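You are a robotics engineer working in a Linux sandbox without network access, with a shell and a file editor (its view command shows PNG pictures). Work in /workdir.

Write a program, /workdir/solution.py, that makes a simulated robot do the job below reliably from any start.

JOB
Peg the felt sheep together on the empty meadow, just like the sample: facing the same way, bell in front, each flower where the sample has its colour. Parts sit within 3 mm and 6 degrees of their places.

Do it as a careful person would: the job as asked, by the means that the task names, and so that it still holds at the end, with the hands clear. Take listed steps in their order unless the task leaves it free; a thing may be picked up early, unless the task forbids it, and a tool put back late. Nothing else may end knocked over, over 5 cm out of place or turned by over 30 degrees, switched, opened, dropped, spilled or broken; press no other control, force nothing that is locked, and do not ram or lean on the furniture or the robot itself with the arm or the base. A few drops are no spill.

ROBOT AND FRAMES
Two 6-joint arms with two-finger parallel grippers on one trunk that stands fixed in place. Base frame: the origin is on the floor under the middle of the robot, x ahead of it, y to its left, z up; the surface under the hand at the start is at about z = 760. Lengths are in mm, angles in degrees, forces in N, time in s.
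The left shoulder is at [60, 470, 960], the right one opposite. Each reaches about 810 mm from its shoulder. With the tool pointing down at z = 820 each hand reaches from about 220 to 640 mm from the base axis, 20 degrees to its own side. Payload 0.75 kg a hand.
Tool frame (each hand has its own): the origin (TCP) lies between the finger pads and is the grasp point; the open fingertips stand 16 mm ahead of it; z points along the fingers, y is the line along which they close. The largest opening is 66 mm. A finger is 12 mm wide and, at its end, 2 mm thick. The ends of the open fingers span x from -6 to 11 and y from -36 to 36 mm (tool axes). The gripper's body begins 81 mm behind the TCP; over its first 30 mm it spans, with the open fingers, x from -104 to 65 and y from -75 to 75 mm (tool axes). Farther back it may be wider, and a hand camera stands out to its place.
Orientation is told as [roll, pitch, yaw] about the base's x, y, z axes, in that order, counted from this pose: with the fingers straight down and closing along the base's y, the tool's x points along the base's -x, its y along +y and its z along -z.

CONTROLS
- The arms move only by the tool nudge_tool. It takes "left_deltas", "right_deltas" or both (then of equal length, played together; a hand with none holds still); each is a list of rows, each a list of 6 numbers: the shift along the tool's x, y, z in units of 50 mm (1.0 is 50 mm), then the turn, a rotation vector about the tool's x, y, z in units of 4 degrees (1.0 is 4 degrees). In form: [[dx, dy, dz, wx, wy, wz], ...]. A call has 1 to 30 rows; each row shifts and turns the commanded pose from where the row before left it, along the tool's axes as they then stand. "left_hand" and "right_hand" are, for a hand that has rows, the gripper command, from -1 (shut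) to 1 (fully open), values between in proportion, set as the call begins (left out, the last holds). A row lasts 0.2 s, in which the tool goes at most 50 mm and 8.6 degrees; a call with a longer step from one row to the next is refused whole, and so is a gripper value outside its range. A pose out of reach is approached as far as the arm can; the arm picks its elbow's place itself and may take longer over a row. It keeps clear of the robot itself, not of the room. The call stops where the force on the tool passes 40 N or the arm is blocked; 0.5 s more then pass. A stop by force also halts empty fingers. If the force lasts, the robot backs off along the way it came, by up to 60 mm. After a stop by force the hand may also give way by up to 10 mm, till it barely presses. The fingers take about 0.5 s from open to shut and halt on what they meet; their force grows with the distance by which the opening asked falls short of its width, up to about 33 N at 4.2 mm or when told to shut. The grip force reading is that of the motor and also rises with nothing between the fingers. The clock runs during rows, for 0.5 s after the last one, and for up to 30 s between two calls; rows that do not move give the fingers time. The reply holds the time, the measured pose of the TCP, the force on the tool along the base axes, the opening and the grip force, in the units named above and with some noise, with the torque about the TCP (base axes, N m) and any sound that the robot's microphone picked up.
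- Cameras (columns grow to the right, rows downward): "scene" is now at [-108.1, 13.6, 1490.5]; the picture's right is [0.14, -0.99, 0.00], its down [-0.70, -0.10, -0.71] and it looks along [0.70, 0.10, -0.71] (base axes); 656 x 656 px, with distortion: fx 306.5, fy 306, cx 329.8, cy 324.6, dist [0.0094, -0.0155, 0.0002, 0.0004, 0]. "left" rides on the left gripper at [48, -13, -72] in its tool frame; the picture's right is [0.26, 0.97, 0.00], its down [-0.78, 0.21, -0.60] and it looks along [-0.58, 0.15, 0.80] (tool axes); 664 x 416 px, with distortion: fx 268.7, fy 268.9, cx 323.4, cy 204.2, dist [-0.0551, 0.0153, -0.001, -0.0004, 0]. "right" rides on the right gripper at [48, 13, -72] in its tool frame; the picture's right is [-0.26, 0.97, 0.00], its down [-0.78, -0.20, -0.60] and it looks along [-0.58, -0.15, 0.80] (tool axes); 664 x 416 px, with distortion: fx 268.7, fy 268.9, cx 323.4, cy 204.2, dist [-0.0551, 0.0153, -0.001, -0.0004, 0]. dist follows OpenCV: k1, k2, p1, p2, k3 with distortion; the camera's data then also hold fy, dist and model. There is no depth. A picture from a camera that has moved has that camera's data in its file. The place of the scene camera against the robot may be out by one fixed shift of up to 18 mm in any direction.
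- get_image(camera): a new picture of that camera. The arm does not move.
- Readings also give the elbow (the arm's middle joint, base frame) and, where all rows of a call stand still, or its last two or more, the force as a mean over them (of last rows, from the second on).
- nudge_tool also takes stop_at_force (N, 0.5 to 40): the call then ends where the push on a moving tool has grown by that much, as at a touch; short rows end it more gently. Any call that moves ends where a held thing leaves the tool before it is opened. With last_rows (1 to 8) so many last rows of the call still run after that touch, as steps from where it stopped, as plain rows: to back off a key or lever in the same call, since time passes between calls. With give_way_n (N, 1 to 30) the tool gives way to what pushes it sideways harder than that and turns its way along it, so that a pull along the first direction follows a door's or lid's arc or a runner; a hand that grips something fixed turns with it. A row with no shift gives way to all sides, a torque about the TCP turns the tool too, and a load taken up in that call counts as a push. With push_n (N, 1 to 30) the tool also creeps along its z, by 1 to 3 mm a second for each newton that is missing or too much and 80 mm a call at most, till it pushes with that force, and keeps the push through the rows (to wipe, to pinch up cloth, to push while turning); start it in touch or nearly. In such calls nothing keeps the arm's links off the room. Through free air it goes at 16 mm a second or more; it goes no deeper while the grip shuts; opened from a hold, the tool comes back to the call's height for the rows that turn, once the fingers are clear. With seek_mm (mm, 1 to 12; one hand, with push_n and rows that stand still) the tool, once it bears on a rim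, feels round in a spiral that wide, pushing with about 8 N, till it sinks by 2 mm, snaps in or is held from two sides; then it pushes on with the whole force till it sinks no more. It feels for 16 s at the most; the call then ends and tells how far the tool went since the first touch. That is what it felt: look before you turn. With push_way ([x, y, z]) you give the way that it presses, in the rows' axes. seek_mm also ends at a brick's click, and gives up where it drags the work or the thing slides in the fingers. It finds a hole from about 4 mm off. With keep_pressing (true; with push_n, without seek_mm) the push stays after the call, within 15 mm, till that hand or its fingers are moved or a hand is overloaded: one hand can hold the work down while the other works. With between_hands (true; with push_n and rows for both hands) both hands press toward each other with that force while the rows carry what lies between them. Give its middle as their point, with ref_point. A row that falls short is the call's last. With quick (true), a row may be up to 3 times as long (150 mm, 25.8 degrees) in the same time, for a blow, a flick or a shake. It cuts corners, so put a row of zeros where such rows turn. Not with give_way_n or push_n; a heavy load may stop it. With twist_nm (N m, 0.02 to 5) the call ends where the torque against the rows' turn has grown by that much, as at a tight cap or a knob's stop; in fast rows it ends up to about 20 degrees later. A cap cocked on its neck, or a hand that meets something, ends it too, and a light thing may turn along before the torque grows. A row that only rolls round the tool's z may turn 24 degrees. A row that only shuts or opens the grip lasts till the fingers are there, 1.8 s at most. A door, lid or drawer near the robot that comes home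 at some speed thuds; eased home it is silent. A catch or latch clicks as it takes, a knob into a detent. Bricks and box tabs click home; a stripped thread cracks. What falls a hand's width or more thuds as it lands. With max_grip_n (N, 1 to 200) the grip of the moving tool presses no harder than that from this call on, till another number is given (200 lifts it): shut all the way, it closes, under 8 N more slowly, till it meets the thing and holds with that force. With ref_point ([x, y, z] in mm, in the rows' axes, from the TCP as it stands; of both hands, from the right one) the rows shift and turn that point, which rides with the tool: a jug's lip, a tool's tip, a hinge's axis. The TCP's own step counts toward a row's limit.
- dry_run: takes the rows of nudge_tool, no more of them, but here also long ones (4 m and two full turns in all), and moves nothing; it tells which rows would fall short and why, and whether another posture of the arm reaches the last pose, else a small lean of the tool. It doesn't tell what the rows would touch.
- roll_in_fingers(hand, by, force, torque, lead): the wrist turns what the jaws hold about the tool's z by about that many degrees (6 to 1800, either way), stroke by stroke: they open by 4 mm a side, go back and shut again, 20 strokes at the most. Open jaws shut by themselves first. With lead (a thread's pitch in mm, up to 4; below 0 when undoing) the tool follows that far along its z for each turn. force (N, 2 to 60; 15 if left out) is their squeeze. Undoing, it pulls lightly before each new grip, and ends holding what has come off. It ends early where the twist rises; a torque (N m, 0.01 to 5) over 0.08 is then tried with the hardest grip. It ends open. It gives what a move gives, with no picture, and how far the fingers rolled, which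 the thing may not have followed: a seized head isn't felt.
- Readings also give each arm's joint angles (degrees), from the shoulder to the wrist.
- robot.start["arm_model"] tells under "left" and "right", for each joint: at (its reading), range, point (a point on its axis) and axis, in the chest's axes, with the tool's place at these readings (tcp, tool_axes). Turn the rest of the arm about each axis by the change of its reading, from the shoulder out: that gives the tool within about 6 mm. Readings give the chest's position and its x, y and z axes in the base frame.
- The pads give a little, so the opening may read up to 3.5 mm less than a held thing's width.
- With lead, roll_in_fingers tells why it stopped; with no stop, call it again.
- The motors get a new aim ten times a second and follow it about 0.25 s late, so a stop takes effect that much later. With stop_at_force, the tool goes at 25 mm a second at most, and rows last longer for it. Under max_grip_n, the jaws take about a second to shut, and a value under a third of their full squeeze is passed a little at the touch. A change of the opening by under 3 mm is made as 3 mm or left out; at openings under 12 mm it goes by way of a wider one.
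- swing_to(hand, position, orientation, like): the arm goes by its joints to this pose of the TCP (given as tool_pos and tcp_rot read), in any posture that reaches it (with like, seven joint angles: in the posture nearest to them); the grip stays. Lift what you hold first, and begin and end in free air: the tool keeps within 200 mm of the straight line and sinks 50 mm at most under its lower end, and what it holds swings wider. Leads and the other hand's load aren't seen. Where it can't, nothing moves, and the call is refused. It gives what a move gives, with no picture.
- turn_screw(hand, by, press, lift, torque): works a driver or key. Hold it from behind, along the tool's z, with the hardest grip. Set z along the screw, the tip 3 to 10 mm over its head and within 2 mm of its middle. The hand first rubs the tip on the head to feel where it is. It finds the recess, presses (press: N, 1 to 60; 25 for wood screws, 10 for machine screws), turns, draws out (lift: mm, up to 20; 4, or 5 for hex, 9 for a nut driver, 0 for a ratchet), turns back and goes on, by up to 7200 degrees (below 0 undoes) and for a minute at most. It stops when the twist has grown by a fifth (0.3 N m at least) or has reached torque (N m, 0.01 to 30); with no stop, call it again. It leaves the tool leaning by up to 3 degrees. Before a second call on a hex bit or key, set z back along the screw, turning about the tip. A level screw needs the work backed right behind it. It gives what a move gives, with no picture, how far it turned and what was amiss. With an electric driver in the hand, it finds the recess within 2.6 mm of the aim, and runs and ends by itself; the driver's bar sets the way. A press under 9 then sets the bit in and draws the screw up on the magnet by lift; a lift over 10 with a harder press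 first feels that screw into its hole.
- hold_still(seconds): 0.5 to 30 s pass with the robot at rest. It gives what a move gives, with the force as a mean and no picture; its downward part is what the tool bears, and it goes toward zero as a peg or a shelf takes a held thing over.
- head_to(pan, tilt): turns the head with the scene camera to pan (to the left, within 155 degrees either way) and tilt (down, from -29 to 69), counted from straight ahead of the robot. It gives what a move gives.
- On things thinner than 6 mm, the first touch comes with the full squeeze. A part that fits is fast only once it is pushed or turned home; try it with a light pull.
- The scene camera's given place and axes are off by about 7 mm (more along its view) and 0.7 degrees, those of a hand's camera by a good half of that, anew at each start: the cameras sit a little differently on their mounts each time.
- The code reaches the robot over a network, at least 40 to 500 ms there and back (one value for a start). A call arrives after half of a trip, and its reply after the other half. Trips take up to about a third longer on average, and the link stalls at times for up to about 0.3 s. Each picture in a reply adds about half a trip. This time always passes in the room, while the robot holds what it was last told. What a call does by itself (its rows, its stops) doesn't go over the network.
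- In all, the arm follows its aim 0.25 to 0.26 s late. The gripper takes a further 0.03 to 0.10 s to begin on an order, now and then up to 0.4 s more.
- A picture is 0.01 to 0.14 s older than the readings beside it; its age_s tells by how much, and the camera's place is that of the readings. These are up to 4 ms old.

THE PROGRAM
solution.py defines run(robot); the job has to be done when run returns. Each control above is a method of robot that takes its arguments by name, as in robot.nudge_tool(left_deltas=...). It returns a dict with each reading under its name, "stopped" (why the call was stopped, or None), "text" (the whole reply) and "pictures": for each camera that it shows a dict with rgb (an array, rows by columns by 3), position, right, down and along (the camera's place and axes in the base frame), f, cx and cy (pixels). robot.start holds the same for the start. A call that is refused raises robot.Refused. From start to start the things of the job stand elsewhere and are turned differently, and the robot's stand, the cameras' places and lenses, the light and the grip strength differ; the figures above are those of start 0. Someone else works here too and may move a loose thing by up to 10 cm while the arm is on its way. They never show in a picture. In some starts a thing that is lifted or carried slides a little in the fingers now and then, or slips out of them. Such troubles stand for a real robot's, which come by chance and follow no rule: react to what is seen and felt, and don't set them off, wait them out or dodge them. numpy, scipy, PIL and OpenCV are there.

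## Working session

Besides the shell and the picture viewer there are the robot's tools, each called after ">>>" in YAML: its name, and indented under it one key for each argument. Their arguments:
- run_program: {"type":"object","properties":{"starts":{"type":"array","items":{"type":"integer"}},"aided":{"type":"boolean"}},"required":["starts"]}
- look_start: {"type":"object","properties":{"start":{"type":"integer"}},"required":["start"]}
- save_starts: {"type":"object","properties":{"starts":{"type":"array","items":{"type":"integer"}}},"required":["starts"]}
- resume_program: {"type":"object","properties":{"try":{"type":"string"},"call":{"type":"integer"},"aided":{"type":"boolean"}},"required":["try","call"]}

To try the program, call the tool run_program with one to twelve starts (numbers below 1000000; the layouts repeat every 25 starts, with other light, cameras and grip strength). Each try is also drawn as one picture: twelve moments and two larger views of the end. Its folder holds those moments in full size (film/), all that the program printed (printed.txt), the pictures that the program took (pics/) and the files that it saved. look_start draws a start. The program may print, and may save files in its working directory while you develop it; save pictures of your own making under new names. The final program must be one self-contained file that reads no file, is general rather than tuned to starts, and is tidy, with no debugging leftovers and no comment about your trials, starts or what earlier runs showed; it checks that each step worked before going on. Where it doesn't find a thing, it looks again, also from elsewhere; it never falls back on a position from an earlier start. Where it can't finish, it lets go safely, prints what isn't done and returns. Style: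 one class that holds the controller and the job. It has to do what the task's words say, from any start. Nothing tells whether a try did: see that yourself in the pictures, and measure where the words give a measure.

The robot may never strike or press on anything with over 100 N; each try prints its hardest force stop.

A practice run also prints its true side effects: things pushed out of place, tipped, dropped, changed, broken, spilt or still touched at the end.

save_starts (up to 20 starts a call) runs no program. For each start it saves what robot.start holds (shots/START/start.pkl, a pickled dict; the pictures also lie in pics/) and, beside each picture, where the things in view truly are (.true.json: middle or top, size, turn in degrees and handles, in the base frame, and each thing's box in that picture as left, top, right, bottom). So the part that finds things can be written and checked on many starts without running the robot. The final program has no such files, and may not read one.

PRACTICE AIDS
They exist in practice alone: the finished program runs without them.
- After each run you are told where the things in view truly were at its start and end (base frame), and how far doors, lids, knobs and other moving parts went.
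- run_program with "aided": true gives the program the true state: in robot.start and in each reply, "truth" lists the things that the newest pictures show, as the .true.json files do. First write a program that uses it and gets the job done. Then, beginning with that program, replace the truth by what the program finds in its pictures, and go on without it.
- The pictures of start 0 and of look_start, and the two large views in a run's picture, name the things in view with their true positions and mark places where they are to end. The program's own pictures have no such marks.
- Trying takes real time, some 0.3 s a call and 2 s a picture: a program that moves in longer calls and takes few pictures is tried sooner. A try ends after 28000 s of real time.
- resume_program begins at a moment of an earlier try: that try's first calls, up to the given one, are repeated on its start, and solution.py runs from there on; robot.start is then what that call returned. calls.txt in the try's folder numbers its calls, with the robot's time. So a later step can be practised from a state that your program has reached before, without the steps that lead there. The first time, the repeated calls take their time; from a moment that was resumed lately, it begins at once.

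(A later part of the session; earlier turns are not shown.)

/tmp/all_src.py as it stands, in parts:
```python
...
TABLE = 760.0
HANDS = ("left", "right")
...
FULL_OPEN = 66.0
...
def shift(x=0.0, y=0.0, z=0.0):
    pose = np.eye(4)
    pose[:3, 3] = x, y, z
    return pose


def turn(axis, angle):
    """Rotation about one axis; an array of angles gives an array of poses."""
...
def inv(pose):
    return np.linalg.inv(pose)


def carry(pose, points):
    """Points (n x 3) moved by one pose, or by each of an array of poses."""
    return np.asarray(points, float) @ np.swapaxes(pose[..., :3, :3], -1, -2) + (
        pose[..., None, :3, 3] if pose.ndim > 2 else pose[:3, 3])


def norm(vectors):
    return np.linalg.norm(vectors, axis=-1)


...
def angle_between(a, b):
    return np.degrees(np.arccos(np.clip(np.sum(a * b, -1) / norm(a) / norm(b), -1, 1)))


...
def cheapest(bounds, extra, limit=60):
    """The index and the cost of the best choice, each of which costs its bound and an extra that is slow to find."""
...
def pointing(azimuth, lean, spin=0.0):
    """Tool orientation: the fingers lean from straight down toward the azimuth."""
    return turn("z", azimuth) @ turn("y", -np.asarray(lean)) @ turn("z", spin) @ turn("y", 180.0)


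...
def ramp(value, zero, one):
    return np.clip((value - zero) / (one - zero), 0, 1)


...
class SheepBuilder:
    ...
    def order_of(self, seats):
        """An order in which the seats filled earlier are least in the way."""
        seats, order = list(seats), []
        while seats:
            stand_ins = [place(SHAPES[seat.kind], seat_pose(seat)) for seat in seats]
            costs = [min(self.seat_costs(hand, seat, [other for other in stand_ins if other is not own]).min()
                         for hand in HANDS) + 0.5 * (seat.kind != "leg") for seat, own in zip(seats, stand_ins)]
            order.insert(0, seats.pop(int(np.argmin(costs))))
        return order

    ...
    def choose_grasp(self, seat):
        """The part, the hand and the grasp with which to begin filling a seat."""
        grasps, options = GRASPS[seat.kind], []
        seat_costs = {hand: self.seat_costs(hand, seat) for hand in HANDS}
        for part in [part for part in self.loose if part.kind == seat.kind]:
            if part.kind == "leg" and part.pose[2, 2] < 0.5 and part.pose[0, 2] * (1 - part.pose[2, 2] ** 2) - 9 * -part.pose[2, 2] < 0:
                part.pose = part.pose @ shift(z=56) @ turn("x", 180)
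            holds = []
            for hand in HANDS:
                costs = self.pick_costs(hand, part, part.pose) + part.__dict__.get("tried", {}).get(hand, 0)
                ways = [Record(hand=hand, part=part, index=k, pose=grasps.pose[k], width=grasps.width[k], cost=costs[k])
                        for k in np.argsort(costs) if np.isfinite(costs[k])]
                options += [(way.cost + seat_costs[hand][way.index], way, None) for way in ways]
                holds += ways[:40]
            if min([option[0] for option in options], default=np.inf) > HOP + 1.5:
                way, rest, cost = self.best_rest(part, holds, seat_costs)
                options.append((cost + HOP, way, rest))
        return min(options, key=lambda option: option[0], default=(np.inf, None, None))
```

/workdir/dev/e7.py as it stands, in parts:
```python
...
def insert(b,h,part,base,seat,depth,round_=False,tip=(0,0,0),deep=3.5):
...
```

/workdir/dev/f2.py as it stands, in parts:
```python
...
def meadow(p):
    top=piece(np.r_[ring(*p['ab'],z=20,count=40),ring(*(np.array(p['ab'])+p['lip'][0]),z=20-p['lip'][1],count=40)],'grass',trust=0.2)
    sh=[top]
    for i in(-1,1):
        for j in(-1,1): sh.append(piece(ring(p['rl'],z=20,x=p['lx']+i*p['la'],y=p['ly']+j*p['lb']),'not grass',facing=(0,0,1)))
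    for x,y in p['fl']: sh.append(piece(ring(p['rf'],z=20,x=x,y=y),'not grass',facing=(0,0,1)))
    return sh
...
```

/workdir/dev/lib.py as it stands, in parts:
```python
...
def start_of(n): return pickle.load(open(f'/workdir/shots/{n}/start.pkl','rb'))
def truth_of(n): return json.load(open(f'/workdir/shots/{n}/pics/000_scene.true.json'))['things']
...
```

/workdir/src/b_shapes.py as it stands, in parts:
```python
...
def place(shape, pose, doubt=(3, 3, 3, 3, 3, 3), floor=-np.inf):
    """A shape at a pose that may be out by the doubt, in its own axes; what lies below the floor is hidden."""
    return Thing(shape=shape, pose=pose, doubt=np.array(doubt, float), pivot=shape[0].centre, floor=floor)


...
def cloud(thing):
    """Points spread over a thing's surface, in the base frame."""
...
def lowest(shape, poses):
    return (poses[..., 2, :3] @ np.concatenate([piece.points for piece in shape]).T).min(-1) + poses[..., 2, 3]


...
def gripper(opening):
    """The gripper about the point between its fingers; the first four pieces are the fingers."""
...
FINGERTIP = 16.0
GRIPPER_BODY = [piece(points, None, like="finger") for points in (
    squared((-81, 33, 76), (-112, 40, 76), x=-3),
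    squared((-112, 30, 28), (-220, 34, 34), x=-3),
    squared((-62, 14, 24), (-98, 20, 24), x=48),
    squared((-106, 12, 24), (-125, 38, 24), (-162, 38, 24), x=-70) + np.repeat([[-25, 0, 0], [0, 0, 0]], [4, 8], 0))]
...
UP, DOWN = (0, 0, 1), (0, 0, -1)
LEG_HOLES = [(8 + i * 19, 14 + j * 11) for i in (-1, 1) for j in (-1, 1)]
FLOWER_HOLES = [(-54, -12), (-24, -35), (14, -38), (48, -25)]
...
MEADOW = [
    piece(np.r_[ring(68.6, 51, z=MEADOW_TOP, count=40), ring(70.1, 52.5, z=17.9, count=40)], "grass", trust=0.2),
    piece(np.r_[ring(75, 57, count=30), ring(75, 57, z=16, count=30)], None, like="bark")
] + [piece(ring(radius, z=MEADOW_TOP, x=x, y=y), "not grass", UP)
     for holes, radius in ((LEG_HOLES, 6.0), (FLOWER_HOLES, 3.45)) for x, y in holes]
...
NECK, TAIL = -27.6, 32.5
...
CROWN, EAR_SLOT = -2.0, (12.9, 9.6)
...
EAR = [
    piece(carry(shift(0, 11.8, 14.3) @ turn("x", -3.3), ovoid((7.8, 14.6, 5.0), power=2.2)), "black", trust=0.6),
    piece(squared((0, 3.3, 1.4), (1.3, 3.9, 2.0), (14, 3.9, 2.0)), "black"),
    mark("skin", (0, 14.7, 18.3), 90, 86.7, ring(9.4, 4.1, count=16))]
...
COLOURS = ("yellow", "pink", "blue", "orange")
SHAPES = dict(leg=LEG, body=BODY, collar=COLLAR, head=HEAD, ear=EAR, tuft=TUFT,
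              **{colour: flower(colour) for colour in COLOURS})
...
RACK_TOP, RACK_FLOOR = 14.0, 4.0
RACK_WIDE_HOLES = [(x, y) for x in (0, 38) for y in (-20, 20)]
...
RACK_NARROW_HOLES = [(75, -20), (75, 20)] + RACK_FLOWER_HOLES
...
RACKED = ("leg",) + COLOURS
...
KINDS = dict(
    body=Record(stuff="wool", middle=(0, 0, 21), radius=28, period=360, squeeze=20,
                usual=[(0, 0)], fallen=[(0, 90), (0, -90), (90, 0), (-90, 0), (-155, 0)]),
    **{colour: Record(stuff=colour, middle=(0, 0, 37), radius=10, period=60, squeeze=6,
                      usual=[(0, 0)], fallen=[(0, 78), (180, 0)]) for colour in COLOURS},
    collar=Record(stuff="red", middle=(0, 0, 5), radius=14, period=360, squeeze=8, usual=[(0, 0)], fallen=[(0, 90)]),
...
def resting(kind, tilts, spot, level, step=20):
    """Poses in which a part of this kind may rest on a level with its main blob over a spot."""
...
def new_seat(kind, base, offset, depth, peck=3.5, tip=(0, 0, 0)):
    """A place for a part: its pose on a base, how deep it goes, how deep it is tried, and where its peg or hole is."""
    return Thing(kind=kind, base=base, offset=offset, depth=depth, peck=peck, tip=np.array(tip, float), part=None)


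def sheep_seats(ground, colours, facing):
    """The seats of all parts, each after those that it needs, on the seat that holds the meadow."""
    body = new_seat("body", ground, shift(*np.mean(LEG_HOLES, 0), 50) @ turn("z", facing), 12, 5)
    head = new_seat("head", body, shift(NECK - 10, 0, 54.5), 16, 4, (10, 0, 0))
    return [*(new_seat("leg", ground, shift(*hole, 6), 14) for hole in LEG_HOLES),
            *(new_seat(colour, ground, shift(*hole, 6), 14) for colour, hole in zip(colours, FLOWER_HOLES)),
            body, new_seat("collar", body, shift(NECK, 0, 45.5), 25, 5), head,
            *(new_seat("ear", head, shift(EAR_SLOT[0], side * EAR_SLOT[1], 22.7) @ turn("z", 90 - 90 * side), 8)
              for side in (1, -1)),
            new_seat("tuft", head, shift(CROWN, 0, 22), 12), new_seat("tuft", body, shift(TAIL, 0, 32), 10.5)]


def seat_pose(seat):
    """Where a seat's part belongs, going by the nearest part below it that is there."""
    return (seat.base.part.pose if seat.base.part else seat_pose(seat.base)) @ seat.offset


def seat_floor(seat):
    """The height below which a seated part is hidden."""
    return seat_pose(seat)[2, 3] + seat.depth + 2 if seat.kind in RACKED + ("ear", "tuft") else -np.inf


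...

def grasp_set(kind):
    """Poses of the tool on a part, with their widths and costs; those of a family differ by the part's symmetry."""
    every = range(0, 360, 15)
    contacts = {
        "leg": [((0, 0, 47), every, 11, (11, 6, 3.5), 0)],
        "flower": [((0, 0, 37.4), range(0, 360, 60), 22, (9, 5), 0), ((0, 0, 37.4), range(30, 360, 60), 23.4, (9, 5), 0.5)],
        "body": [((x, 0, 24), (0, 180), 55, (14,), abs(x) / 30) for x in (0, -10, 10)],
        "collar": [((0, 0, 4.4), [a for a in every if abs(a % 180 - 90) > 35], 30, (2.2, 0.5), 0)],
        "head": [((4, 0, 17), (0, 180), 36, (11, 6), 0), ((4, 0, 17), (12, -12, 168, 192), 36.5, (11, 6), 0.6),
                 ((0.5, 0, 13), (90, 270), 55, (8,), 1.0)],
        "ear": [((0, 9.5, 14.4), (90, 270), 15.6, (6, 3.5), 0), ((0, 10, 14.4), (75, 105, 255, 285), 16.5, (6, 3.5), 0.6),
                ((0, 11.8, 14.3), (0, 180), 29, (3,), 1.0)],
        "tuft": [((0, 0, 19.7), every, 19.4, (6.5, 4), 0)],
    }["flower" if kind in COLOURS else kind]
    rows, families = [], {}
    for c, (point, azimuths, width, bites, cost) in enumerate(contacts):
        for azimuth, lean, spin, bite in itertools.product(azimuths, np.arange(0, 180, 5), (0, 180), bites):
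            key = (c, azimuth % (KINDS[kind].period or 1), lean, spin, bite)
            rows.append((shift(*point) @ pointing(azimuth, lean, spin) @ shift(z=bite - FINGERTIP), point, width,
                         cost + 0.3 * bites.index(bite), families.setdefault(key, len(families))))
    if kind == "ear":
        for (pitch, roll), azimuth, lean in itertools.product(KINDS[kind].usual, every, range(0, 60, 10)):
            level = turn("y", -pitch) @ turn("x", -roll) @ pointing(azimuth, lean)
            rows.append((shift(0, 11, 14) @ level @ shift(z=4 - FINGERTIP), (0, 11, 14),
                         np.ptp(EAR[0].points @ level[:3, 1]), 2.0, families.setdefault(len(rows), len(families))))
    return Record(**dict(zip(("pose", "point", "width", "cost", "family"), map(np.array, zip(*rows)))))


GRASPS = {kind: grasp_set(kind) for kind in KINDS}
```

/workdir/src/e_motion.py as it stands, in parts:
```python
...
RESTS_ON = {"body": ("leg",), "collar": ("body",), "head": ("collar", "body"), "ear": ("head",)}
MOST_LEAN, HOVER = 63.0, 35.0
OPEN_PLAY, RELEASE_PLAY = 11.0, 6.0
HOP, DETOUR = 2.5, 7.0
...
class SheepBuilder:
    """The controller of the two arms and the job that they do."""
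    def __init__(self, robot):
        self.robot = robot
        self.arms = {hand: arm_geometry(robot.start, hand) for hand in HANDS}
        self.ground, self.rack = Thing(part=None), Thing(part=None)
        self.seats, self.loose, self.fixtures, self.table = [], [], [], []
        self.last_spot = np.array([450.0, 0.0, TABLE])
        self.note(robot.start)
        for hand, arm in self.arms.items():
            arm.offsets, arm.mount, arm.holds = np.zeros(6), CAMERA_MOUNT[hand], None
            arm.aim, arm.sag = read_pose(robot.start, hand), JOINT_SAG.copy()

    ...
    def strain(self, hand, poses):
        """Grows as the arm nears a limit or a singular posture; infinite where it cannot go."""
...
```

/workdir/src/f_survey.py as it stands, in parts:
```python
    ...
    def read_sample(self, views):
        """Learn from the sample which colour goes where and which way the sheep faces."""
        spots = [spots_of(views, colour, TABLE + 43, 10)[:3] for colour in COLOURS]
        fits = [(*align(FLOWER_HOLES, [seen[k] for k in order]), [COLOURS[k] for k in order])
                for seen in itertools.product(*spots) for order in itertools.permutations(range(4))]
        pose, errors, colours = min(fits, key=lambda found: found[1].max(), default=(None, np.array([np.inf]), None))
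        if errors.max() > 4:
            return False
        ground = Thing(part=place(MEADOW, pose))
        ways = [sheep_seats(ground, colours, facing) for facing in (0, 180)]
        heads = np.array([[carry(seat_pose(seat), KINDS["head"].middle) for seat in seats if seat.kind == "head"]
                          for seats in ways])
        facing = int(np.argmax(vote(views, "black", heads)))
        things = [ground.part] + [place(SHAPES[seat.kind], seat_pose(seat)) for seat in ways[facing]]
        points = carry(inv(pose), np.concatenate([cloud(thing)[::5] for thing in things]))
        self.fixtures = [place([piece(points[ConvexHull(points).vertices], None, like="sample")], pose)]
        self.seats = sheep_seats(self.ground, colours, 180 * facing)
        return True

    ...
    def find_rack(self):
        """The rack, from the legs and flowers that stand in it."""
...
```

View /workdir/v_layouts.png

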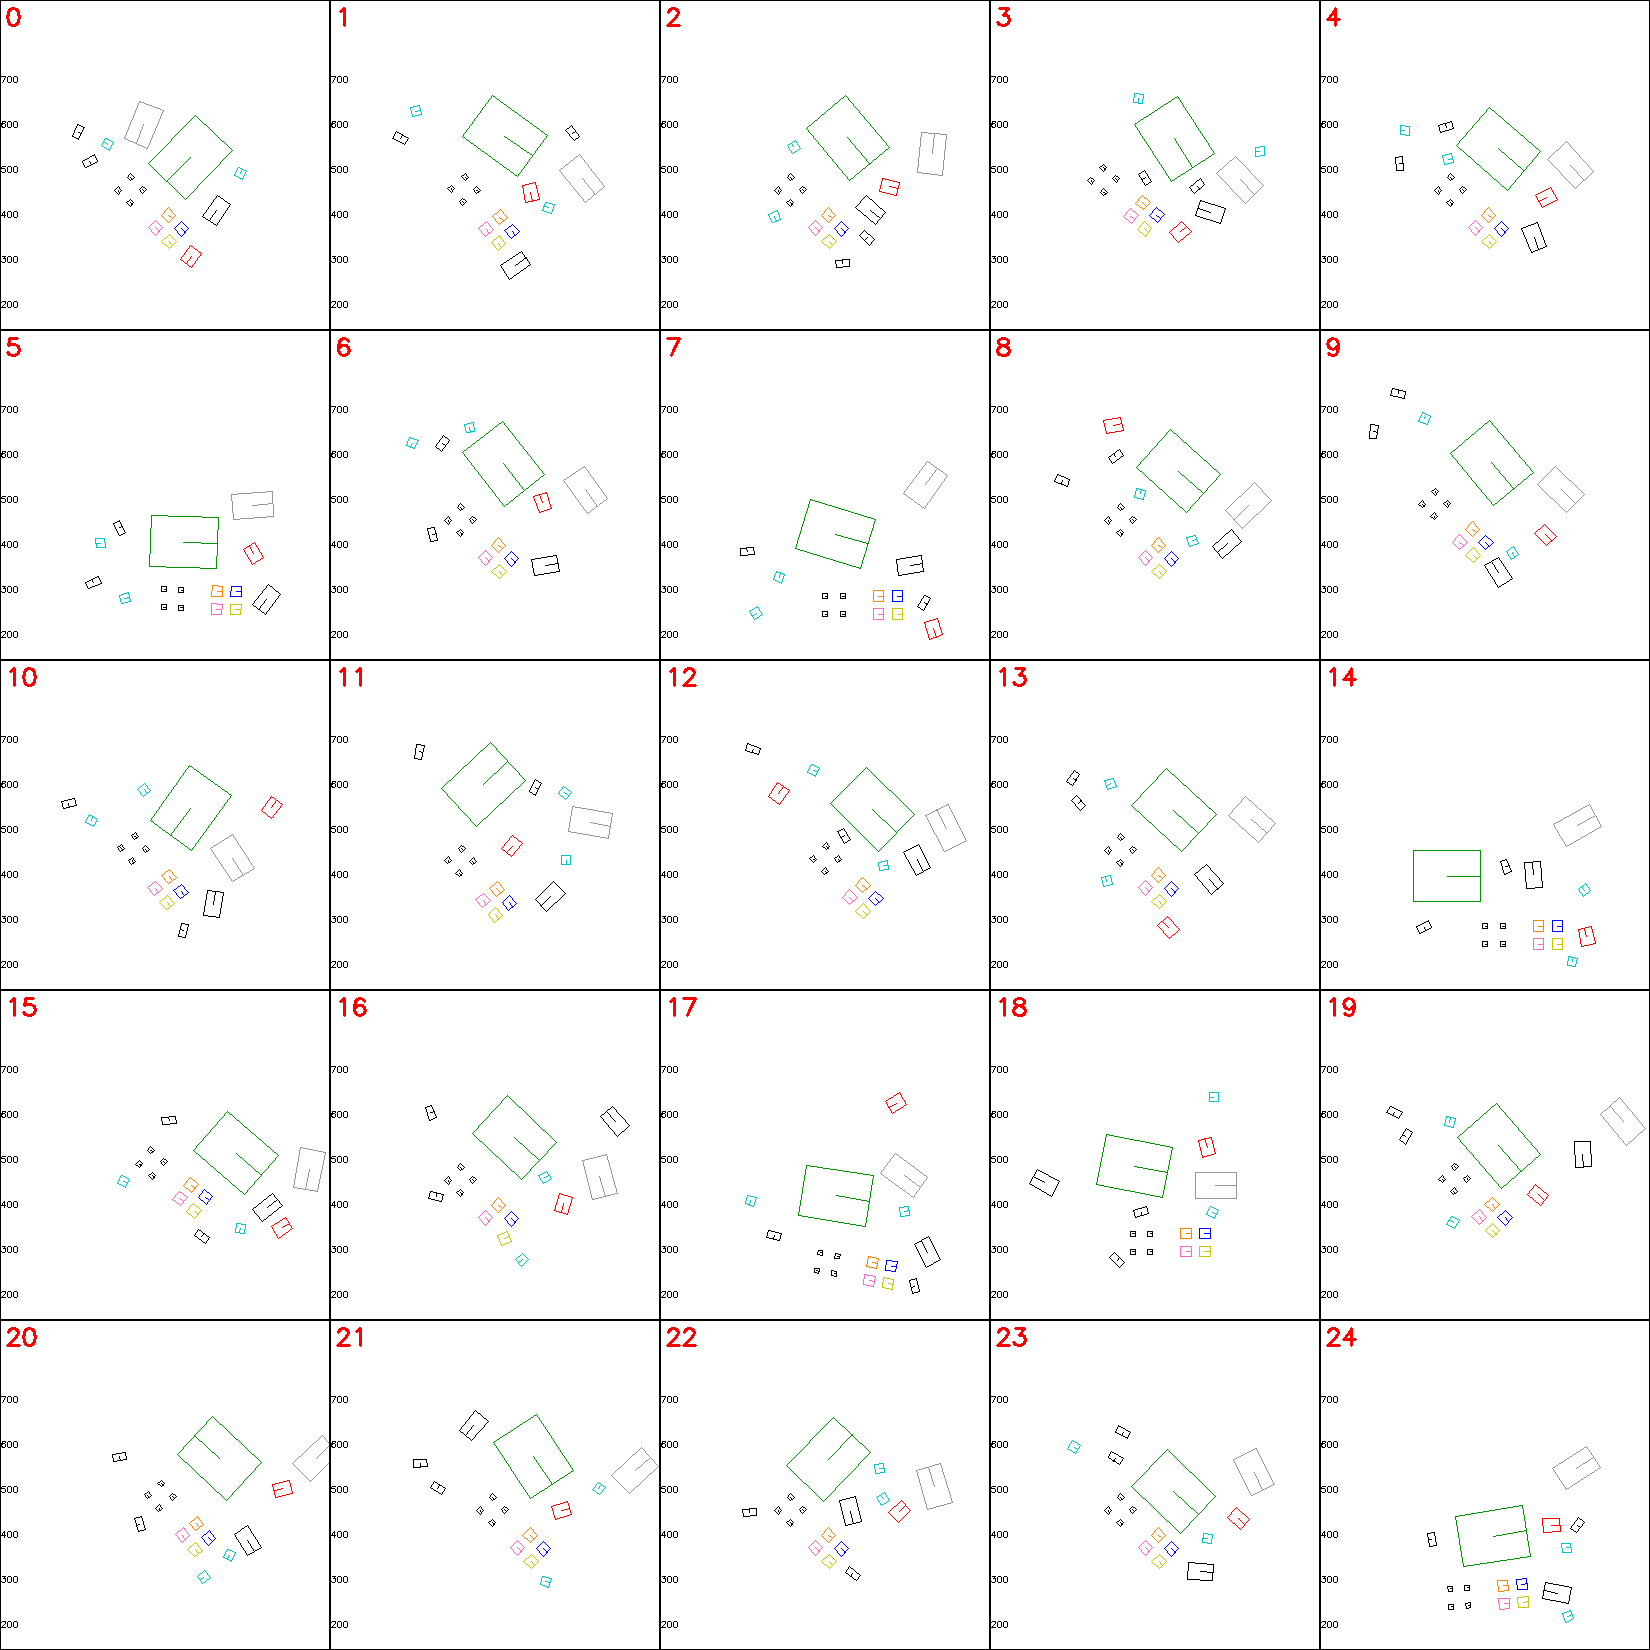

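```bash
cd /workdir; python3 - <<'E'
import re
s=open('src/b_shapes.py').read()
old=s[s.index('def grasp_set(kind):'):]
new='''def grasp_set(kind):
    """Poses of the tool on a part, with their widths and costs.

    A contact is a point between the pads, the azimuths toward which the tool may lean, the width, a cost, and the
    places of the point on the pads: how far from their tips and how far below their middle."""
    every = range(0, 360, 15)
    contacts = {
        "leg": [((0, 0, 47), every, 11, 0, ((11, 0), (6, 0), (3.5, 0)))],
        "flower": [((0, 0, 37.4), range(0, 360, 60), 22, 0, ((9, 0), (5, 0))),
                   ((0, 0, 37.4), range(30, 360, 60), 23.4, 0.5, ((9, 0), (5, 0)))],
        "body": [((x, 0, 24), (0, 180), 55, abs(x) / 30, ((14, 0),)) for x in (0, -10, 10)],
        "collar": [((0, 0, 4.4), [a for a in every if abs(a % 180 - 90) > 35], 30, 0, ((3, 0), (3, 3))),
                   ((0, 0, 4.4), (60, 120, 240, 300), 30, 1.0, ((3, 0), (3, 3))),
                   ((-3.8, 0, 4.4), (90, 270), 37.6, 1.5, ((3, 0), (3, 3)))],
        "head": [((4, 0, 17), (0, 180), 36, 0, ((11, 0), (6, 0))),
                 ((4, 0, 17), (12, -12, 168, 192), 36.5, 0.6, ((11, 0), (6, 0))),
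                 ((0.5, 0, 13), (90, 270), 55, 1.0, ((8, 0),))],
        "ear": [((0, 9.5, 14.4), (90, 270), 15.6, 0, ((6, 0), (3.5, 0), (3, 2.5))),
                ((0, 10, 14.4), (75, 105, 255, 285), 16.5, 0.6, ((6, 0), (3.5, 0), (3, 2.5))),
                ((0, 11.8, 14.3), (0, 180, 10, -10, 170, 190), 29, 1.0, ((3, 0), (3, 2.5)))],
        "tuft": [((0, 0, 19.7), every, 19.4, 0, ((6.5, 0), (4, 0)))],
    }["flower" if kind in COLOURS else kind]
    rows = [(shift(*point) @ pointing(azimuth, lean) @ shift(-rise, 0, bite - FINGERTIP), point, width,
             cost + 0.3 * pads.index((bite, rise)))
            for point, azimuths, width, cost, pads in contacts
            for azimuth, lean, (bite, rise) in itertools.product(azimuths, range(0, 180, 5), pads)]
    if kind == "ear":
        for (pitch, roll), azimuth, lean in itertools.product(KINDS[kind].usual, every, range(0, 70, 10)):
            level = turn("y", -pitch) @ turn("x", -roll) @ pointing(azimuth, lean)
            rows.append((shift(0, 11, 14) @ level @ shift(-2, 0, 4 - FINGERTIP), (0, 11, 14),
                         np.ptp(EAR[0].points @ level[:3, 1]), 2.0))
    rows += [(pose @ turn("z", 180), *rest) for pose, *rest in rows]
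    return Record(**dict(zip(("pose", "point", "width", "cost"), map(np.array, zip(*rows)))))


GRASPS = {kind: grasp_set(kind) for kind in KINDS}


# ---------------------------------------------------------------- room for the gripper

CELL, MARGINS = 0.5, (0.5, 1.5, 3.0, 5.5, 10.0, 15.0)


def relief(things):
    """Maps of how high these things stand, each grown by one of the margins."""
    solids = [(carry(thing.pose, piece.points)[:, :2], piece.planes @ inv(thing.pose))
              for thing in things for piece in thing.shape if piece.solid]
    corners = np.concatenate([points for points, _ in solids])
    origin = corners.min(0) - 20
    heights = np.zeros(((corners.max(0) + 20 - origin) / CELL).astype(int), np.float32)
    for points, planes in solids:
        window = tuple(slice(int(span.min()), int(span.max()) + 1) for span in (points - origin).T / CELL)
        slope = np.where(np.abs(planes[:, 2]) < 1e-6, 1e-6, planes[:, 2])
        levels = -((origin + CELL * (np.stack(np.mgrid[window], -1) + 0.5)) @ planes[:, :2].T + planes[:, 3]) / slope
        top, bottom = levels[..., slope > 0].min(-1), levels[..., slope < 0].max(-1)
        heights[window] = np.maximum(heights[window], top * (top > bottom))
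    maps = [heights]
    for step in np.diff(MARGINS, prepend=0):
        disc = cv2.getStructuringElement(cv2.MORPH_ELLIPSE, (round(2 * step / CELL) + 1,) * 2)
        maps.append(cv2.dilate(maps[-1], disc) + np.float32(step))
    return Record(origin=origin, maps=np.stack(maps[1:], -1))


def headroom(land, points):
    """For each margin, how far a set of points could sink before it comes that near to the things of a relief."""
    cells = np.clip(((points[..., :2] - land.origin) / CELL).astype(int), 0, np.array(land.maps.shape[:2]) - 1)
    return (points[..., 2:].astype(np.float32) - land.maps[cells[..., 0], cells[..., 1]]).min(-2)


def thinned(shape, gap):
    points = cloud(place(shape, np.eye(4)))
    return points[np.unique(np.round(points / gap), axis=0, return_index=True)[1]]


FINGER_POINTS = np.r_[np.linspace((-5, 0, FINGERTIP), (5, 0, FINGERTIP), 5),
                      np.linspace((-5, 1.7, FINGERTIP), (5, 1.7, FINGERTIP), 5),
                      thinned(gripper(0)[:1], 3), thinned(gripper(0)[1:2], 10)]
BODY_POINTS = thinned(GRIPPER_BODY, 18)


def finger_points(poses, openings):
    points = FINGER_POINTS + np.multiply.outer(openings, [[0, 0.5, 0]])
    return carry(poses, np.concatenate([points, points * [1, -1, 1]], -2))


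def withdrawn(poses, distance):
    """The tool raised by a distance, in the plane of its pads."""
    up = np.array(UP) - poses[..., :3, 1] * poses[..., 2:3, 1]
    moved = poses.copy()
    moved[..., :3, 3] += distance * up / norm(up)[..., None]
    return moved


def room_cost(land, poses, widths, play, spare=0.0):
    """What it costs that things are near the gripper as it holds these widths and opens by the play.

    It may stay higher by up to the spare; how much higher it has to stay is given too."""
    opened = np.minimum(widths + play, FULL_OPEN)
    points = np.concatenate([finger_points(poses, widths - 2), finger_points(poses, opened),
                             finger_points(withdrawn(poses, 14), opened)], -2)
    fingers, body = headroom(land, points)[..., :4], headroom(land, carry(poses, BODY_POINTS))[..., 3:]
    short = np.maximum(0, -np.minimum(fingers[..., 0], body[..., 0]))
    near = -np.concatenate([fingers[..., 1:], body[..., 1:]], -1) - short[..., None]
    cost = np.clip(near / np.diff(MARGINS), 0, 1) @ [0.8, 0.5, 0.2, 1.0, 0.4] + 2.5 * short / max(spare, 1)
    return np.where((short <= spare) & (points[..., 2].min(-1) > TABLE + 0.4), cost, np.inf), short
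'''
s=s.replace(old,new)
s=s.replace('''    return [*(new_seat("leg", ground, shift(*hole, 6), 14) for hole in LEG_HOLES),
            *(new_seat(colour, ground, shift(*hole, 6), 14) for colour, hole in zip(colours, FLOWER_HOLES)),
            body, new_seat("collar", body, shift(NECK, 0, 45.5), 25, 5), head,
            *(new_seat("ear", head, shift(EAR_SLOT[0], side * EAR_SLOT[1], 22.7) @ turn("z", 90 - 90 * side), 8)
              for side in (1, -1)),
            new_seat("tuft", head, shift(CROWN, 0, 22), 12), new_seat("tuft", body, shift(TAIL, 0, 32), 10.5)]
''','''    return [[*(new_seat("leg", ground, shift(*hole, 6), 14) for hole in LEG_HOLES),
             *(new_seat(colour, ground, shift(*hole, 6), 14) for colour, hole in zip(colours, FLOWER_HOLES))],
            [body], [new_seat("tuft", body, shift(TAIL, 0, 32), 10.5)],
            [new_seat("collar", body, shift(NECK, 0, 45.5), 25, 5)], [head],
            [*(new_seat("ear", head, shift(EAR_SLOT[0], side * EAR_SLOT[1], 22.7) @ turn("z", 90 - 90 * side), 8)
               for side in (1, -1)), new_seat("tuft", head, shift(CROWN, 0, 22), 12)]]
''').replace('"""The seats of all parts, each after those that it needs, on the seat that holds the meadow."""','"""The seats of all parts on the seat that holds the meadow, in stages; within a stage the order is free."""')
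s=s.replace('''def seat_floor(seat):''','''def seat_turns(seat):
    """The poses of a seat's part that look the same."""
    return seat_pose(seat) @ turn("z", np.arange(0, 360, KINDS[seat.kind].period or 15))


def seat_floor(seat):''')
open('src/b_shapes.py','w').write(s)
s=open('src/f_survey.py').read()
s=s.replace("ways = [sheep_seats(ground, colours, facing) for facing in (0, 180)]","ways = [sum(sheep_seats(ground, colours, facing), []) for facing in (0, 180)]")
s=s.replace("        self.seats = sheep_seats(self.ground, colours, 180 * facing)\n","        self.stages = sheep_seats(self.ground, colours, 180 * facing)\n        self.seats = sum(self.stages, [])\n")
open('src/f_survey.py','w').write(s)
s=open('src/e_motion.py').read()
s=s.replace("self.seats, self.loose, self.fixtures, self.table = [], [], [], []","self.stages, self.seats, self.loose, self.fixtures, self.table, self.failures = [], [], [], [], [], []")
s=s.replace("MOST_LEAN, HOVER = 63.0, 35.0","MOST_LEAN, HOVER = 66.0, 35.0")
open('src/e_motion.py','w').write(s)
E
cat > src/g_plan.py <<'E'

    # ------------------------------------------------------------ choosing grasps

    def reach_cost(self, hand, poses):
        """What it costs to hold the tool at these poses and a little above them."""
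        flat, costs = poses.reshape(-1, 4, 4), np.full(poses.shape[:-2], np.inf).ravel()
        lean = angle_between(flat[:, :3, 2], np.array(DOWN))
        fair = np.flatnonzero(lean < MOST_LEAN)
        fair = fair[lowest(GRIPPER_BODY, flat[fair]) > TABLE + 5]
        costs[fair] = (self.strain(hand, flat[fair]) + 0.5 * self.strain(hand, shift(z=HOVER) @ flat[fair])
                       + (lean[fair] / 50) ** 2)
        return costs.reshape(poses.shape[:-2])

    def hold_costs(self, hand, land, poses, widths, play=OPEN_PLAY, spare=0.0):
        """What it costs to hold these widths with the tool at these poses, among the things of a relief."""
        costs = self.reach_cost(hand, poses)
        fair = np.isfinite(costs)
        if fair.any():
            costs[fair] += room_cost(land, poses[fair], np.broadcast_to(widths, fair.shape)[fair], play, spare)[0]
        return costs

    def seat_costs(self, hand, seat, land, grasps):
        """What it costs to fill a seat with each of these grasps, for each of the part's turns."""
        tools = seat_turns(seat)[:, None] @ grasps.pose
        if len(grasps.pose) == 1:
            return self.hold_costs(hand, land, tools, grasps.width, RELEASE_PLAY, seat.depth - seat.peck)
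        _, first, same = np.unique(np.round(tools[..., :3, :] + 1e-4, 2).reshape(-1, 12), axis=0,
                                   return_index=True, return_inverse=True)
        return self.hold_costs(hand, land, tools.reshape(-1, 4, 4)[first], grasps.width[first % len(grasps.width)],
                               RELEASE_PLAY, seat.depth - seat.peck)[same].reshape(tools.shape[:2])

    def order_of(self, seats):
        """An order in which the seats filled earlier are least in the way."""
        seats, order = list(seats), []
        while len(seats) > 1:
            costs = []
            for seat in seats:
                land = relief(self.built + [place(SHAPES[other.kind], seat_pose(other))
                                            for other in seats if other is not seat])
                grasps = GRASPS[seat.kind]
                costs.append(min((self.hold_costs(hand, land, seat_pose(seat) @ grasps.pose, grasps.width, RELEASE_PLAY,
                                                  seat.depth - seat.peck) + grasps.cost).min() for hand in HANDS)
                             + 0.5 * (seat.kind in COLOURS))
            order.insert(0, seats.pop(int(np.argmin(costs))))
        return seats + order

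    def rests_for(self, part, land):
        """Free places where a part can be put down on its way: poses on the table, and seats in the rack."""
        kind, rests = part.kind, []
        if kind not in RACKED:
            table = ConvexHull(self.table).equations
            grid = np.stack(np.meshgrid(np.arange(200, 680, 35), np.arange(-330, 330, 35)), -1).reshape(-1, 2)
            spots = np.r_[grid[(grid @ table[:, :2].T + table[:, 2]).max(1) < -8],
                          [carry(part.pose, KINDS[kind].middle)[:2]]]
            tilts = KINDS[kind].fallen if kind == "tuft" else KINDS[kind].usual[:1]
            poses = np.array([shift(*spot) for spot in spots])[:, None] @ resting(kind, tilts, np.zeros(2), TABLE, 15)
            free = headroom(land, carry(poses, thinned(SHAPES[kind], 12)))[..., MARGINS.index(10)] > 0
            rests += [Record(pose=pose, seat=None, cost=2.0 * (kind == "tuft")) for pose in poses[free]]
        holes = RACK_WIDE_HOLES if kind in ("leg", "ear") else RACK_NARROW_HOLES if kind in COLOURS + ("tuft",) else []
        for hole, yaw in itertools.product(holes if self.rack.part else (), range(0, 360, 15)):
            seat = new_seat(kind, self.rack, shift(*hole, RACK_FLOOR + (kind == "ear")) @ turn("z", yaw), 9)
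            if all(norm(thing.pose[:2, 3] - seat_pose(seat)[:2, 3]) > 30 for thing in self.loose if thing is not part):
                rests.append(Record(pose=seat_pose(seat), seat=seat, cost=1.0))
        return rests

    def best_rest(self, part, holds, onward):
        """The best way to put a part down so that it can be taken again for its seat: a hold, a rest and their cost.

        The holds and the grasps that lead onward are given for each hand. Where no rest leads onward, one near the
        robot is best."""
        land = relief([thing for thing in self.things if thing is not part])
        rests = self.rests_for(part, land)
        if not rests:
            return None, None, np.inf
        poses = np.array([rest.pose for rest in rests])
        nearer = DETOUR + norm(poses[:, :2, 3] - [330, 0]) / 60
        reach = [np.min([(self.reach_cost(hand, poses[:, None] @ grasps.pose) + grasps.cost).min(1, initial=np.inf)
                         for hand, grasps in ways.items()], 0) for ways in (holds, onward)]
        bounds, chosen = reach[0] + np.minimum(reach[1], nearer), {}

        def best_at(pose, ways):
            return min(((cost, hand, k) for hand, grasps in ways.items() for k, cost in enumerate(
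                self.hold_costs(hand, land, pose @ grasps.pose, grasps.width) + grasps.cost)), default=(np.inf,))

        def extra(q):
            cost, *chosen[q] = best_at(poses[q], holds)
            return cost + min(best_at(poses[q], onward)[0], nearer[q]) - bounds[q] if np.isfinite(cost) else cost

        q, cost = cheapest(bounds + [rest.cost for rest in rests], extra, 500)
        return (None, None, cost) if q is None else (chosen[q], rests[q], cost)

    def onward_grasps(self, seat):
        """For each hand the grasps of a seat's part, with what it costs to fill the seat with them."""
        land, grasps = relief(self.things), GRASPS[seat.kind]
        costs = grasps.cost + sum(1.5 * ramp(norm((grasps.pose - failed)[:, :3, 1:3].reshape(-1, 6)), 0.6, 0.2)
                                  for kind, failed in self.failures if kind == seat.kind)
        return {hand: Record(**{**vars(grasps), "own": costs, "cost": costs + self.seat_costs(hand, seat, land, grasps).min(0)})
                for hand in HANDS}

    def choose_grasp(self, seat, onward):
        """The part, the hand and the grasp with which to begin filling a seat."""
        options = []
        for part in [part for part in self.loose if part.kind == seat.kind]:
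            land = relief([thing for thing in self.things if thing is not part])
            ends = [np.eye(4), shift(z=56) @ turn("x", 180)] if part.kind == "leg" else [np.eye(4)]
            for pose in [part.pose @ end for end in ends]:
                picks = {hand: self.hold_costs(hand, land, pose @ grasps.pose, grasps.width)
                         for hand, grasps in onward.items()}
                for hand, grasps in onward.items():
                    k = np.argmin(picks[hand] + grasps.cost)
                    options.append(Record(part=part, pose=pose, hand=hand, grasps=grasps, index=k, picks=picks,
                                          cost=picks[hand][k] + grasps.cost[k]))
        best = min(options, key=lambda option: option.cost)
        for option in sorted(options[::2], key=lambda option: min(costs.min() for costs in option.picks.values()))[:2]:
            holds = {hand: few(grasps, option.picks[hand] + grasps.own) for hand, grasps in onward.items()}
            if best.cost > HOP + 1 + sum(min(grasps.cost.min(initial=np.inf) for grasps in ways.values()) for ways in (holds, onward)):
                hold, rest, cost = self.best_rest(option.part, holds, {hand: few(grasps, grasps.cost) for hand, grasps in onward.items()})
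                if cost + HOP < best.cost:
                    best = Record(part=option.part, pose=option.pose, hand=hold[0], grasps=holds[hold[0]], index=hold[1], cost=cost + HOP, rest=rest)
        return best
E
cat >> src/b_shapes.py <<'E'


def few(grasps, costs, count=60):
    """The cheapest of these grasps, with these costs."""
    chosen = [k for k in np.argsort(costs)[:count] if np.isfinite(costs[k])]
    return Record(pose=grasps.pose[chosen], point=grasps.point[chosen], width=grasps.width[chosen], cost=costs[chosen])
E
cat > dev/p1.py <<'E'
exec(open('/workdir/dev/lib.py').read())
def lean(P): return angle_between(P[:3,2],np.array(DOWN))
def kind_of(n): return n.split()[0] if 'flower' in n else 'meadow' if 'meadow' in n else n.split()[-1]
def from_truth(n):
    b=SheepBuilder(Record(start=start_of(n)));T=truth_of(n)
    for t in T:
        kind=kind_of(t['name']);P=shift(t['centre'][0],t['centre'][1],760 if kind=='ear' else t['foot_top_z'][0])@turn('z',t['yaw'])
        if kind=='ear': P=P@turn('z',-6.6)@shift(0,-15.5,0.6)@turn('x',-28.4)@turn('y',-12.6)
        if kind=='meadow': b.ground.part=place(MEADOW,P);continue
        if kind=='head': P=P@shift(0,0,0)
        th=place(SHAPES[kind],P,floor=776 if kind in RACKED else -np.inf);th.kind=kind;b.loose.append(th)
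    b.find_rack();b.stages=sheep_seats(b.ground,COLOURS,0);b.seats=sum(b.stages,[]);b.table=[t.pose[:2,3] for t in b.things]
    return b
if __name__=='__main__':
  for n in eval(sys.argv[1]):
    b=from_truth(n);t0=time.time();line=f'{n}:'
    for stage in b.stages:
      for seat in b.order_of(stage):
        line+=f' | {seat.kind[:3]}';onward=b.onward_grasps(seat)
        for hop in range(3):
            w=b.choose_grasp(seat,onward);p=w.part;c=w.cost
            if not np.isfinite(c): line+=' FAIL';break
            g=w.grasps.pose[w.index];width=w.grasps.width[w.index]
            line+=f' {w.hand[0].upper()}{lean(g):.0f}'+('' if seat.kind!='ear' else 'ABCS'[0 if width==15.6 else 2 if width==29 else 1 if width==16.5 else 3])+f':{c:.1f}'
            rest=getattr(w,'rest',None)
            if rest is None: break
            p.pose=rest.pose;line+='>hole' if rest.seat else '>'
        b.loose.remove(p);seat.part=p;p.pose=seat_pose(seat)
    print(line,round(time.time()-t0),flush=True)
E
export OMP_NUM_THREADS=1 OPENBLAS_NUM_THREADS=1; timeout 500 python3 -m cProfile -s cumtime dev/p1.py "[3]" | head -40 | cut -c1-420
```

```text
3: | yel R45:3.4 | pin L40:2.0 | leg R40:2.4 | leg R40:3.0 | blu R30:1.1 | leg L45:2.9 | leg R50:4.3 | ora R25:0.6 | bod R25:1.4 | tuf R20:0.7 | col R35:3.2 | hea R0:4.0> R40:1.5 | ear R39S:4.4 | tuf FAIL | ear R5B:9.9> R39S:5.1 29
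         2058392 function calls (2040308 primitive calls) in 31.664 seconds

   Ordered by: cumulative time

   ncalls  tottime  percall  cumtime  percall filename:lineno(function)
    539/1    0.016    0.000   31.666   31.666 {built-in method builtins.exec}
        1    0.021    0.021   31.665   31.665 p1.py:1(<module>)
       17    0.028    0.002   17.037    1.002 all_src.py:1510(choose_grasp)
      598    0.032    0.000   13.683    0.023 all_src.py:1424(hold_costs)
       82   10.018    0.122   12.922    0.158 all_src.py:469(relief)
      421    0.461    0.001   12.913    0.031 all_src.py:519(room_cost)
      844    4.805    0.006    9.851    0.012 all_src.py:489(headroom)
       15    0.003    0.000    6.805    0.454 all_src.py:1502(onward_grasps)
        6    0.003    0.001    5.531    0.922 all_src.py:1442(order_of)
    49316    5.130    0.000    5.130    0.000 {method 'reduce' of 'numpy.ufunc' objects}
    12214    0.017    0.000    4.772    0.000 {method 'min' of 'numpy.ndarray' objects}
    12283    0.007    0.000    4.755    0.000 _methods.py:45(_amin)
    12308    0.007    0.000    4.402    0.000 {built-in method builtins.min}
       30    0.111    0.004    3.479    0.116 all_src.py:1432(seat_costs)
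        2    0.007    0.003    2.795    1.397 all_src.py:1476(best_rest)
       73    0.005    0.000    2.547    0.035 __init__.py:1(<module>)
      120    0.024    0.000    2.353    0.020 all_src.py:1451(<genexpr>)
      102    0.002    0.000    2.346    0.023 _arraysetops_impl.py:145(unique)
      102    0.286    0.003    2.334    0.023 _arraysetops_impl.py:348(_unique1d)
     1263    1.112    0.001    2.304    0.002 all_src.py:506(finger_points)
        2    0.000    0.000    2.050    1.025 all_src.py:96(cheapest)
      115    0.002    0.000    2.050    0.018 all_src.py:1495(extra)
      209    0.001    0.000    2.047    0.010 all_src.py:1491(best_at)
    19499    0.013    0.000    2.041    0.000 all_src.py:1492(<genexpr>)
       97    1.990    0.021    1.990    0.021 {method 'argsort' of 'numpy.ndarray' objects}
        1    0.002    0.002    1.536    1.536 all_src.py:1(<module>)
      492    1.410    0.003    1.410    0.003 {dilate}
     5502    1.335    0.000    1.355    0.000 all_src.py:56(carry)
   659/11    0.006    0.000    1.280    0.116 <frozen importlib._bootstrap>:1349(_find_and_load)
   657/11    0.004    0.000    1.279    0.116 <frozen importlib._bootstrap>:1304(_find_and_load_unlocked)
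   629/11    0.003    0.000    1.273    0.116 <frozen importlib._bootstrap>:911(_load_unlocked)
   515/11    0.002    0.000    1.273    0.116 <frozen importlib._bootstrap_external>:1017(exec_module)
  1554/22    0.007    0.000    1.254    0.057 <frozen importlib._bootstrap>:480(_call_with_frames_removed)
  532/183    0.002    0.000    0.964    0.005 <frozen importlib._bootstrap>:1398(_handle_fromlist)
```

```bash
cd /workdir; export OMP_NUM_THREADS=1 OPENBLAS_NUM_THREADS=1; (timeout 560 python3 dev/p1.py "range(0,25,2)" > /tmp/o1 2>&1 &  timeout 560 python3 dev/p1.py "range(1,25,2)" > /tmp/o2 2>&1; wait); cat /tmp/o1 /tmp/o2 | sort -n | python3 -c "
import sys,re
for l in sys.stdin:
    p=l.strip().split(' | ')
    if len(p)<10: print(l.strip());continue
    print(p[0],[x for x in p[1:9] if '>' in x or 'FAIL' in x],max(float(re.findall(r':([\d.]+)',x+':0')[0]) for x in p[1:9]),' | '.join(p[9:]))"
```

```text
0: [] 2.2 bod L40:2.7 | tuf R15:0.8 | col R20:2.2 | hea R15:1.5 | ear L50A:4.9> R30A:1.3 | tuf L50:4.9 | ear L50A:5.5> R15A:1.4 33
1: [] 2.5 bod R30:3.2 | tuf R25:1.1 | col R40:3.6 | hea R45:2.1 | ear L55A:3.2 | tuf L50:4.3 | ear R45A:8.1> R39S:4.8 28
2: [] 2.8 bod R0:3.5> R30:0.9 | tuf R35:2.0 | col R35:3.1 | hea R40:3.4 | ear R39S:4.7 | tuf L55:5.6 | ear R25A:7.4> R39S:4.5 30
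3: [] 4.3 bod R25:1.4 | tuf R20:0.7 | col R35:3.2 | hea R0:4.0> R40:1.5 | ear R39S:4.4 | tuf FAIL | ear R5B:9.9> R39S:5.1 30
4: [] 2.3 bod R25:1.0 | tuf L45:3.0 | col R35:3.2 | hea R40:1.6 | ear L50A:2.5 | tuf L40:6.6 | ear L0A:8.8>hole L40B:3.3 30
5: [] 0.2 bod R5:0.0 | tuf R15:0.7 | col R10:1.6 | hea R10:0.1 | ear L30A:1.2 | tuf L15:0.7 | ear L30A:4.3> R0A:1.4 48
6: [] 2.9 bod R30:2.4 | tuf L45:3.4 | col R10:6.4> R45:3.7 | hea R45:2.1 | ear L55A:3.5 | tuf FAIL | ear L65A:11.6> R47S:6.4 31
7: [] 0.6 bod R5:0.3 | tuf R25:1.1 | col R10:2.1 | hea R15:0.3 | ear L25A:0.9 | tuf L15:0.8 | ear R15B:2.1 45
8: [] 2.5 bod R30:0.9 | tuf R15:0.7 | col L50:12.9> R35:3.1 | hea R35:1.3 | ear L60B:5.6 | tuf R40:3.2 | ear L0A:9.1>hole L50A:3.7 30
9: [] 3.8 bod R30:2.2 | tuf R25:1.1 | col R50:4.8 | hea R0:4.8> R45:2.3 | ear L55A:3.5 | tuf L50:5.6 | ear FAIL 26
10: [] 2.2 bod R5:5.7> L40:3.1 | tuf L35:1.7 | col R5:5.0> R25:2.4 | hea R20:2.0 | ear R30A:1.0 | tuf L55:6.7 | ear L50A:5.5> R15A:1.7 36
11: [] 3.8 bod R0:5.3> L40:2.7 | tuf R55:4.6 | col R10:6.5> L35:3.3 | hea R5:3.9> L35:1.3 | ear L65A:9.9> R60A:4.7 | ear R55S:14.9> L50A:10.5>hole R50A:3.9 | tuf R55:5.9 36
12: [] 1.1 bod R15:1.8 | tuf R10:0.3 | col L40:8.2> R20:2.4 | hea R20:1.0 | ear R20S:3.7 | ear FAIL | tuf L50:9.8>hole R25:1.7 31
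13: [] 2.4 bod R25:0.8 | tuf R30:1.7 | col R30:3.8 | hea R30:2.9 | ear L50A:2.9 | tuf L45:4.1 | ear L50A:8.7> R39S:4.3 31
14: [] 1.1 bod R30:1.2 | tuf R20:0.8 | col R30:2.9 | hea R35:3.2 | ear L30A:0.9 | tuf R40:3.6 | ear R50A:4.6> L0A:1.3 51
15: [] 1.6 bod R5:0.0 | tuf R10:0.3 | col R10:1.6 | hea R20:0.3 | ear R25A:0.9 | tuf R35:2.8 | ear R51S:9.3> R10A:1.4 31
16: [] 2.4 bod R20:1.2 | tuf R15:0.5 | col R35:2.9 | hea R10:3.9> R35:1.2 | ear L55A:2.9 | tuf R40:2.4 | ear L50A:8.0> R39S:4.3 28
17: [] 0.5 bod R10:0.1 | tuf R10:0.3 | col R30:4.5 | hea R15:0.2 | ear L30A:1.0 | tuf L15:0.7 | ear R35A:4.4> R15A:1.5 45
18: [] 0.9 bod R35:1.5 | tuf R25:1.1 | col R10:5.5> L20:2.3 | hea L20:0.6 | ear L45B:2.3 | tuf R45:4.8 | ear FAIL 41
19: [] 2.2 bod R5:3.5> R25:0.7 | tuf R20:0.9 | col R35:3.0 | hea R30:1.3 | ear L20A:5.7> L50A:2.3 | tuf L40:3.7 | ear L35S:10.6> R39S:4.3 31
20: [] 1.7 bod R20:0.5 | tuf R30:1.3 | col R10:1.7 | hea R10:0.8 | ear R20B:3.9 | ear L60B:7.2> R30B:1.7 | tuf R10:1.1 27
21: [] 2.0 bod R20:0.8 | tuf R15:0.4 | col R30:2.7 | hea L45:9.4> R30:1.1 | ear L20A:9.4>hole R30C:4.3 | ear L60B:10.2> R39S:4.3 | tuf R35:2.6 34
22: [] 2.8 bod R0:11.9> R0:11.9> R0:11.9> | tuf R40:2.6 | col R45:5.2 | hea R10:4.1> L35:1.4 | ear R45B:3.3 | tuf R40:3.3 | ear L15A:8.3>hole R35A:3.4 30
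23: [] 1.5 bod R15:0.3 | tuf R10:0.3 | col R25:2.4 | hea R25:0.7 | ear L52S:8.5> L45A:2.2 | tuf L35:2.8 | ear FAIL 33
24: [] 0.3 bod R5:0.5 | tuf R10:0.3 | col R10:1.6 | hea R15:0.2 | ear R25A:0.9 | tuf R20:1.3 | ear L10B:2.8 46
```

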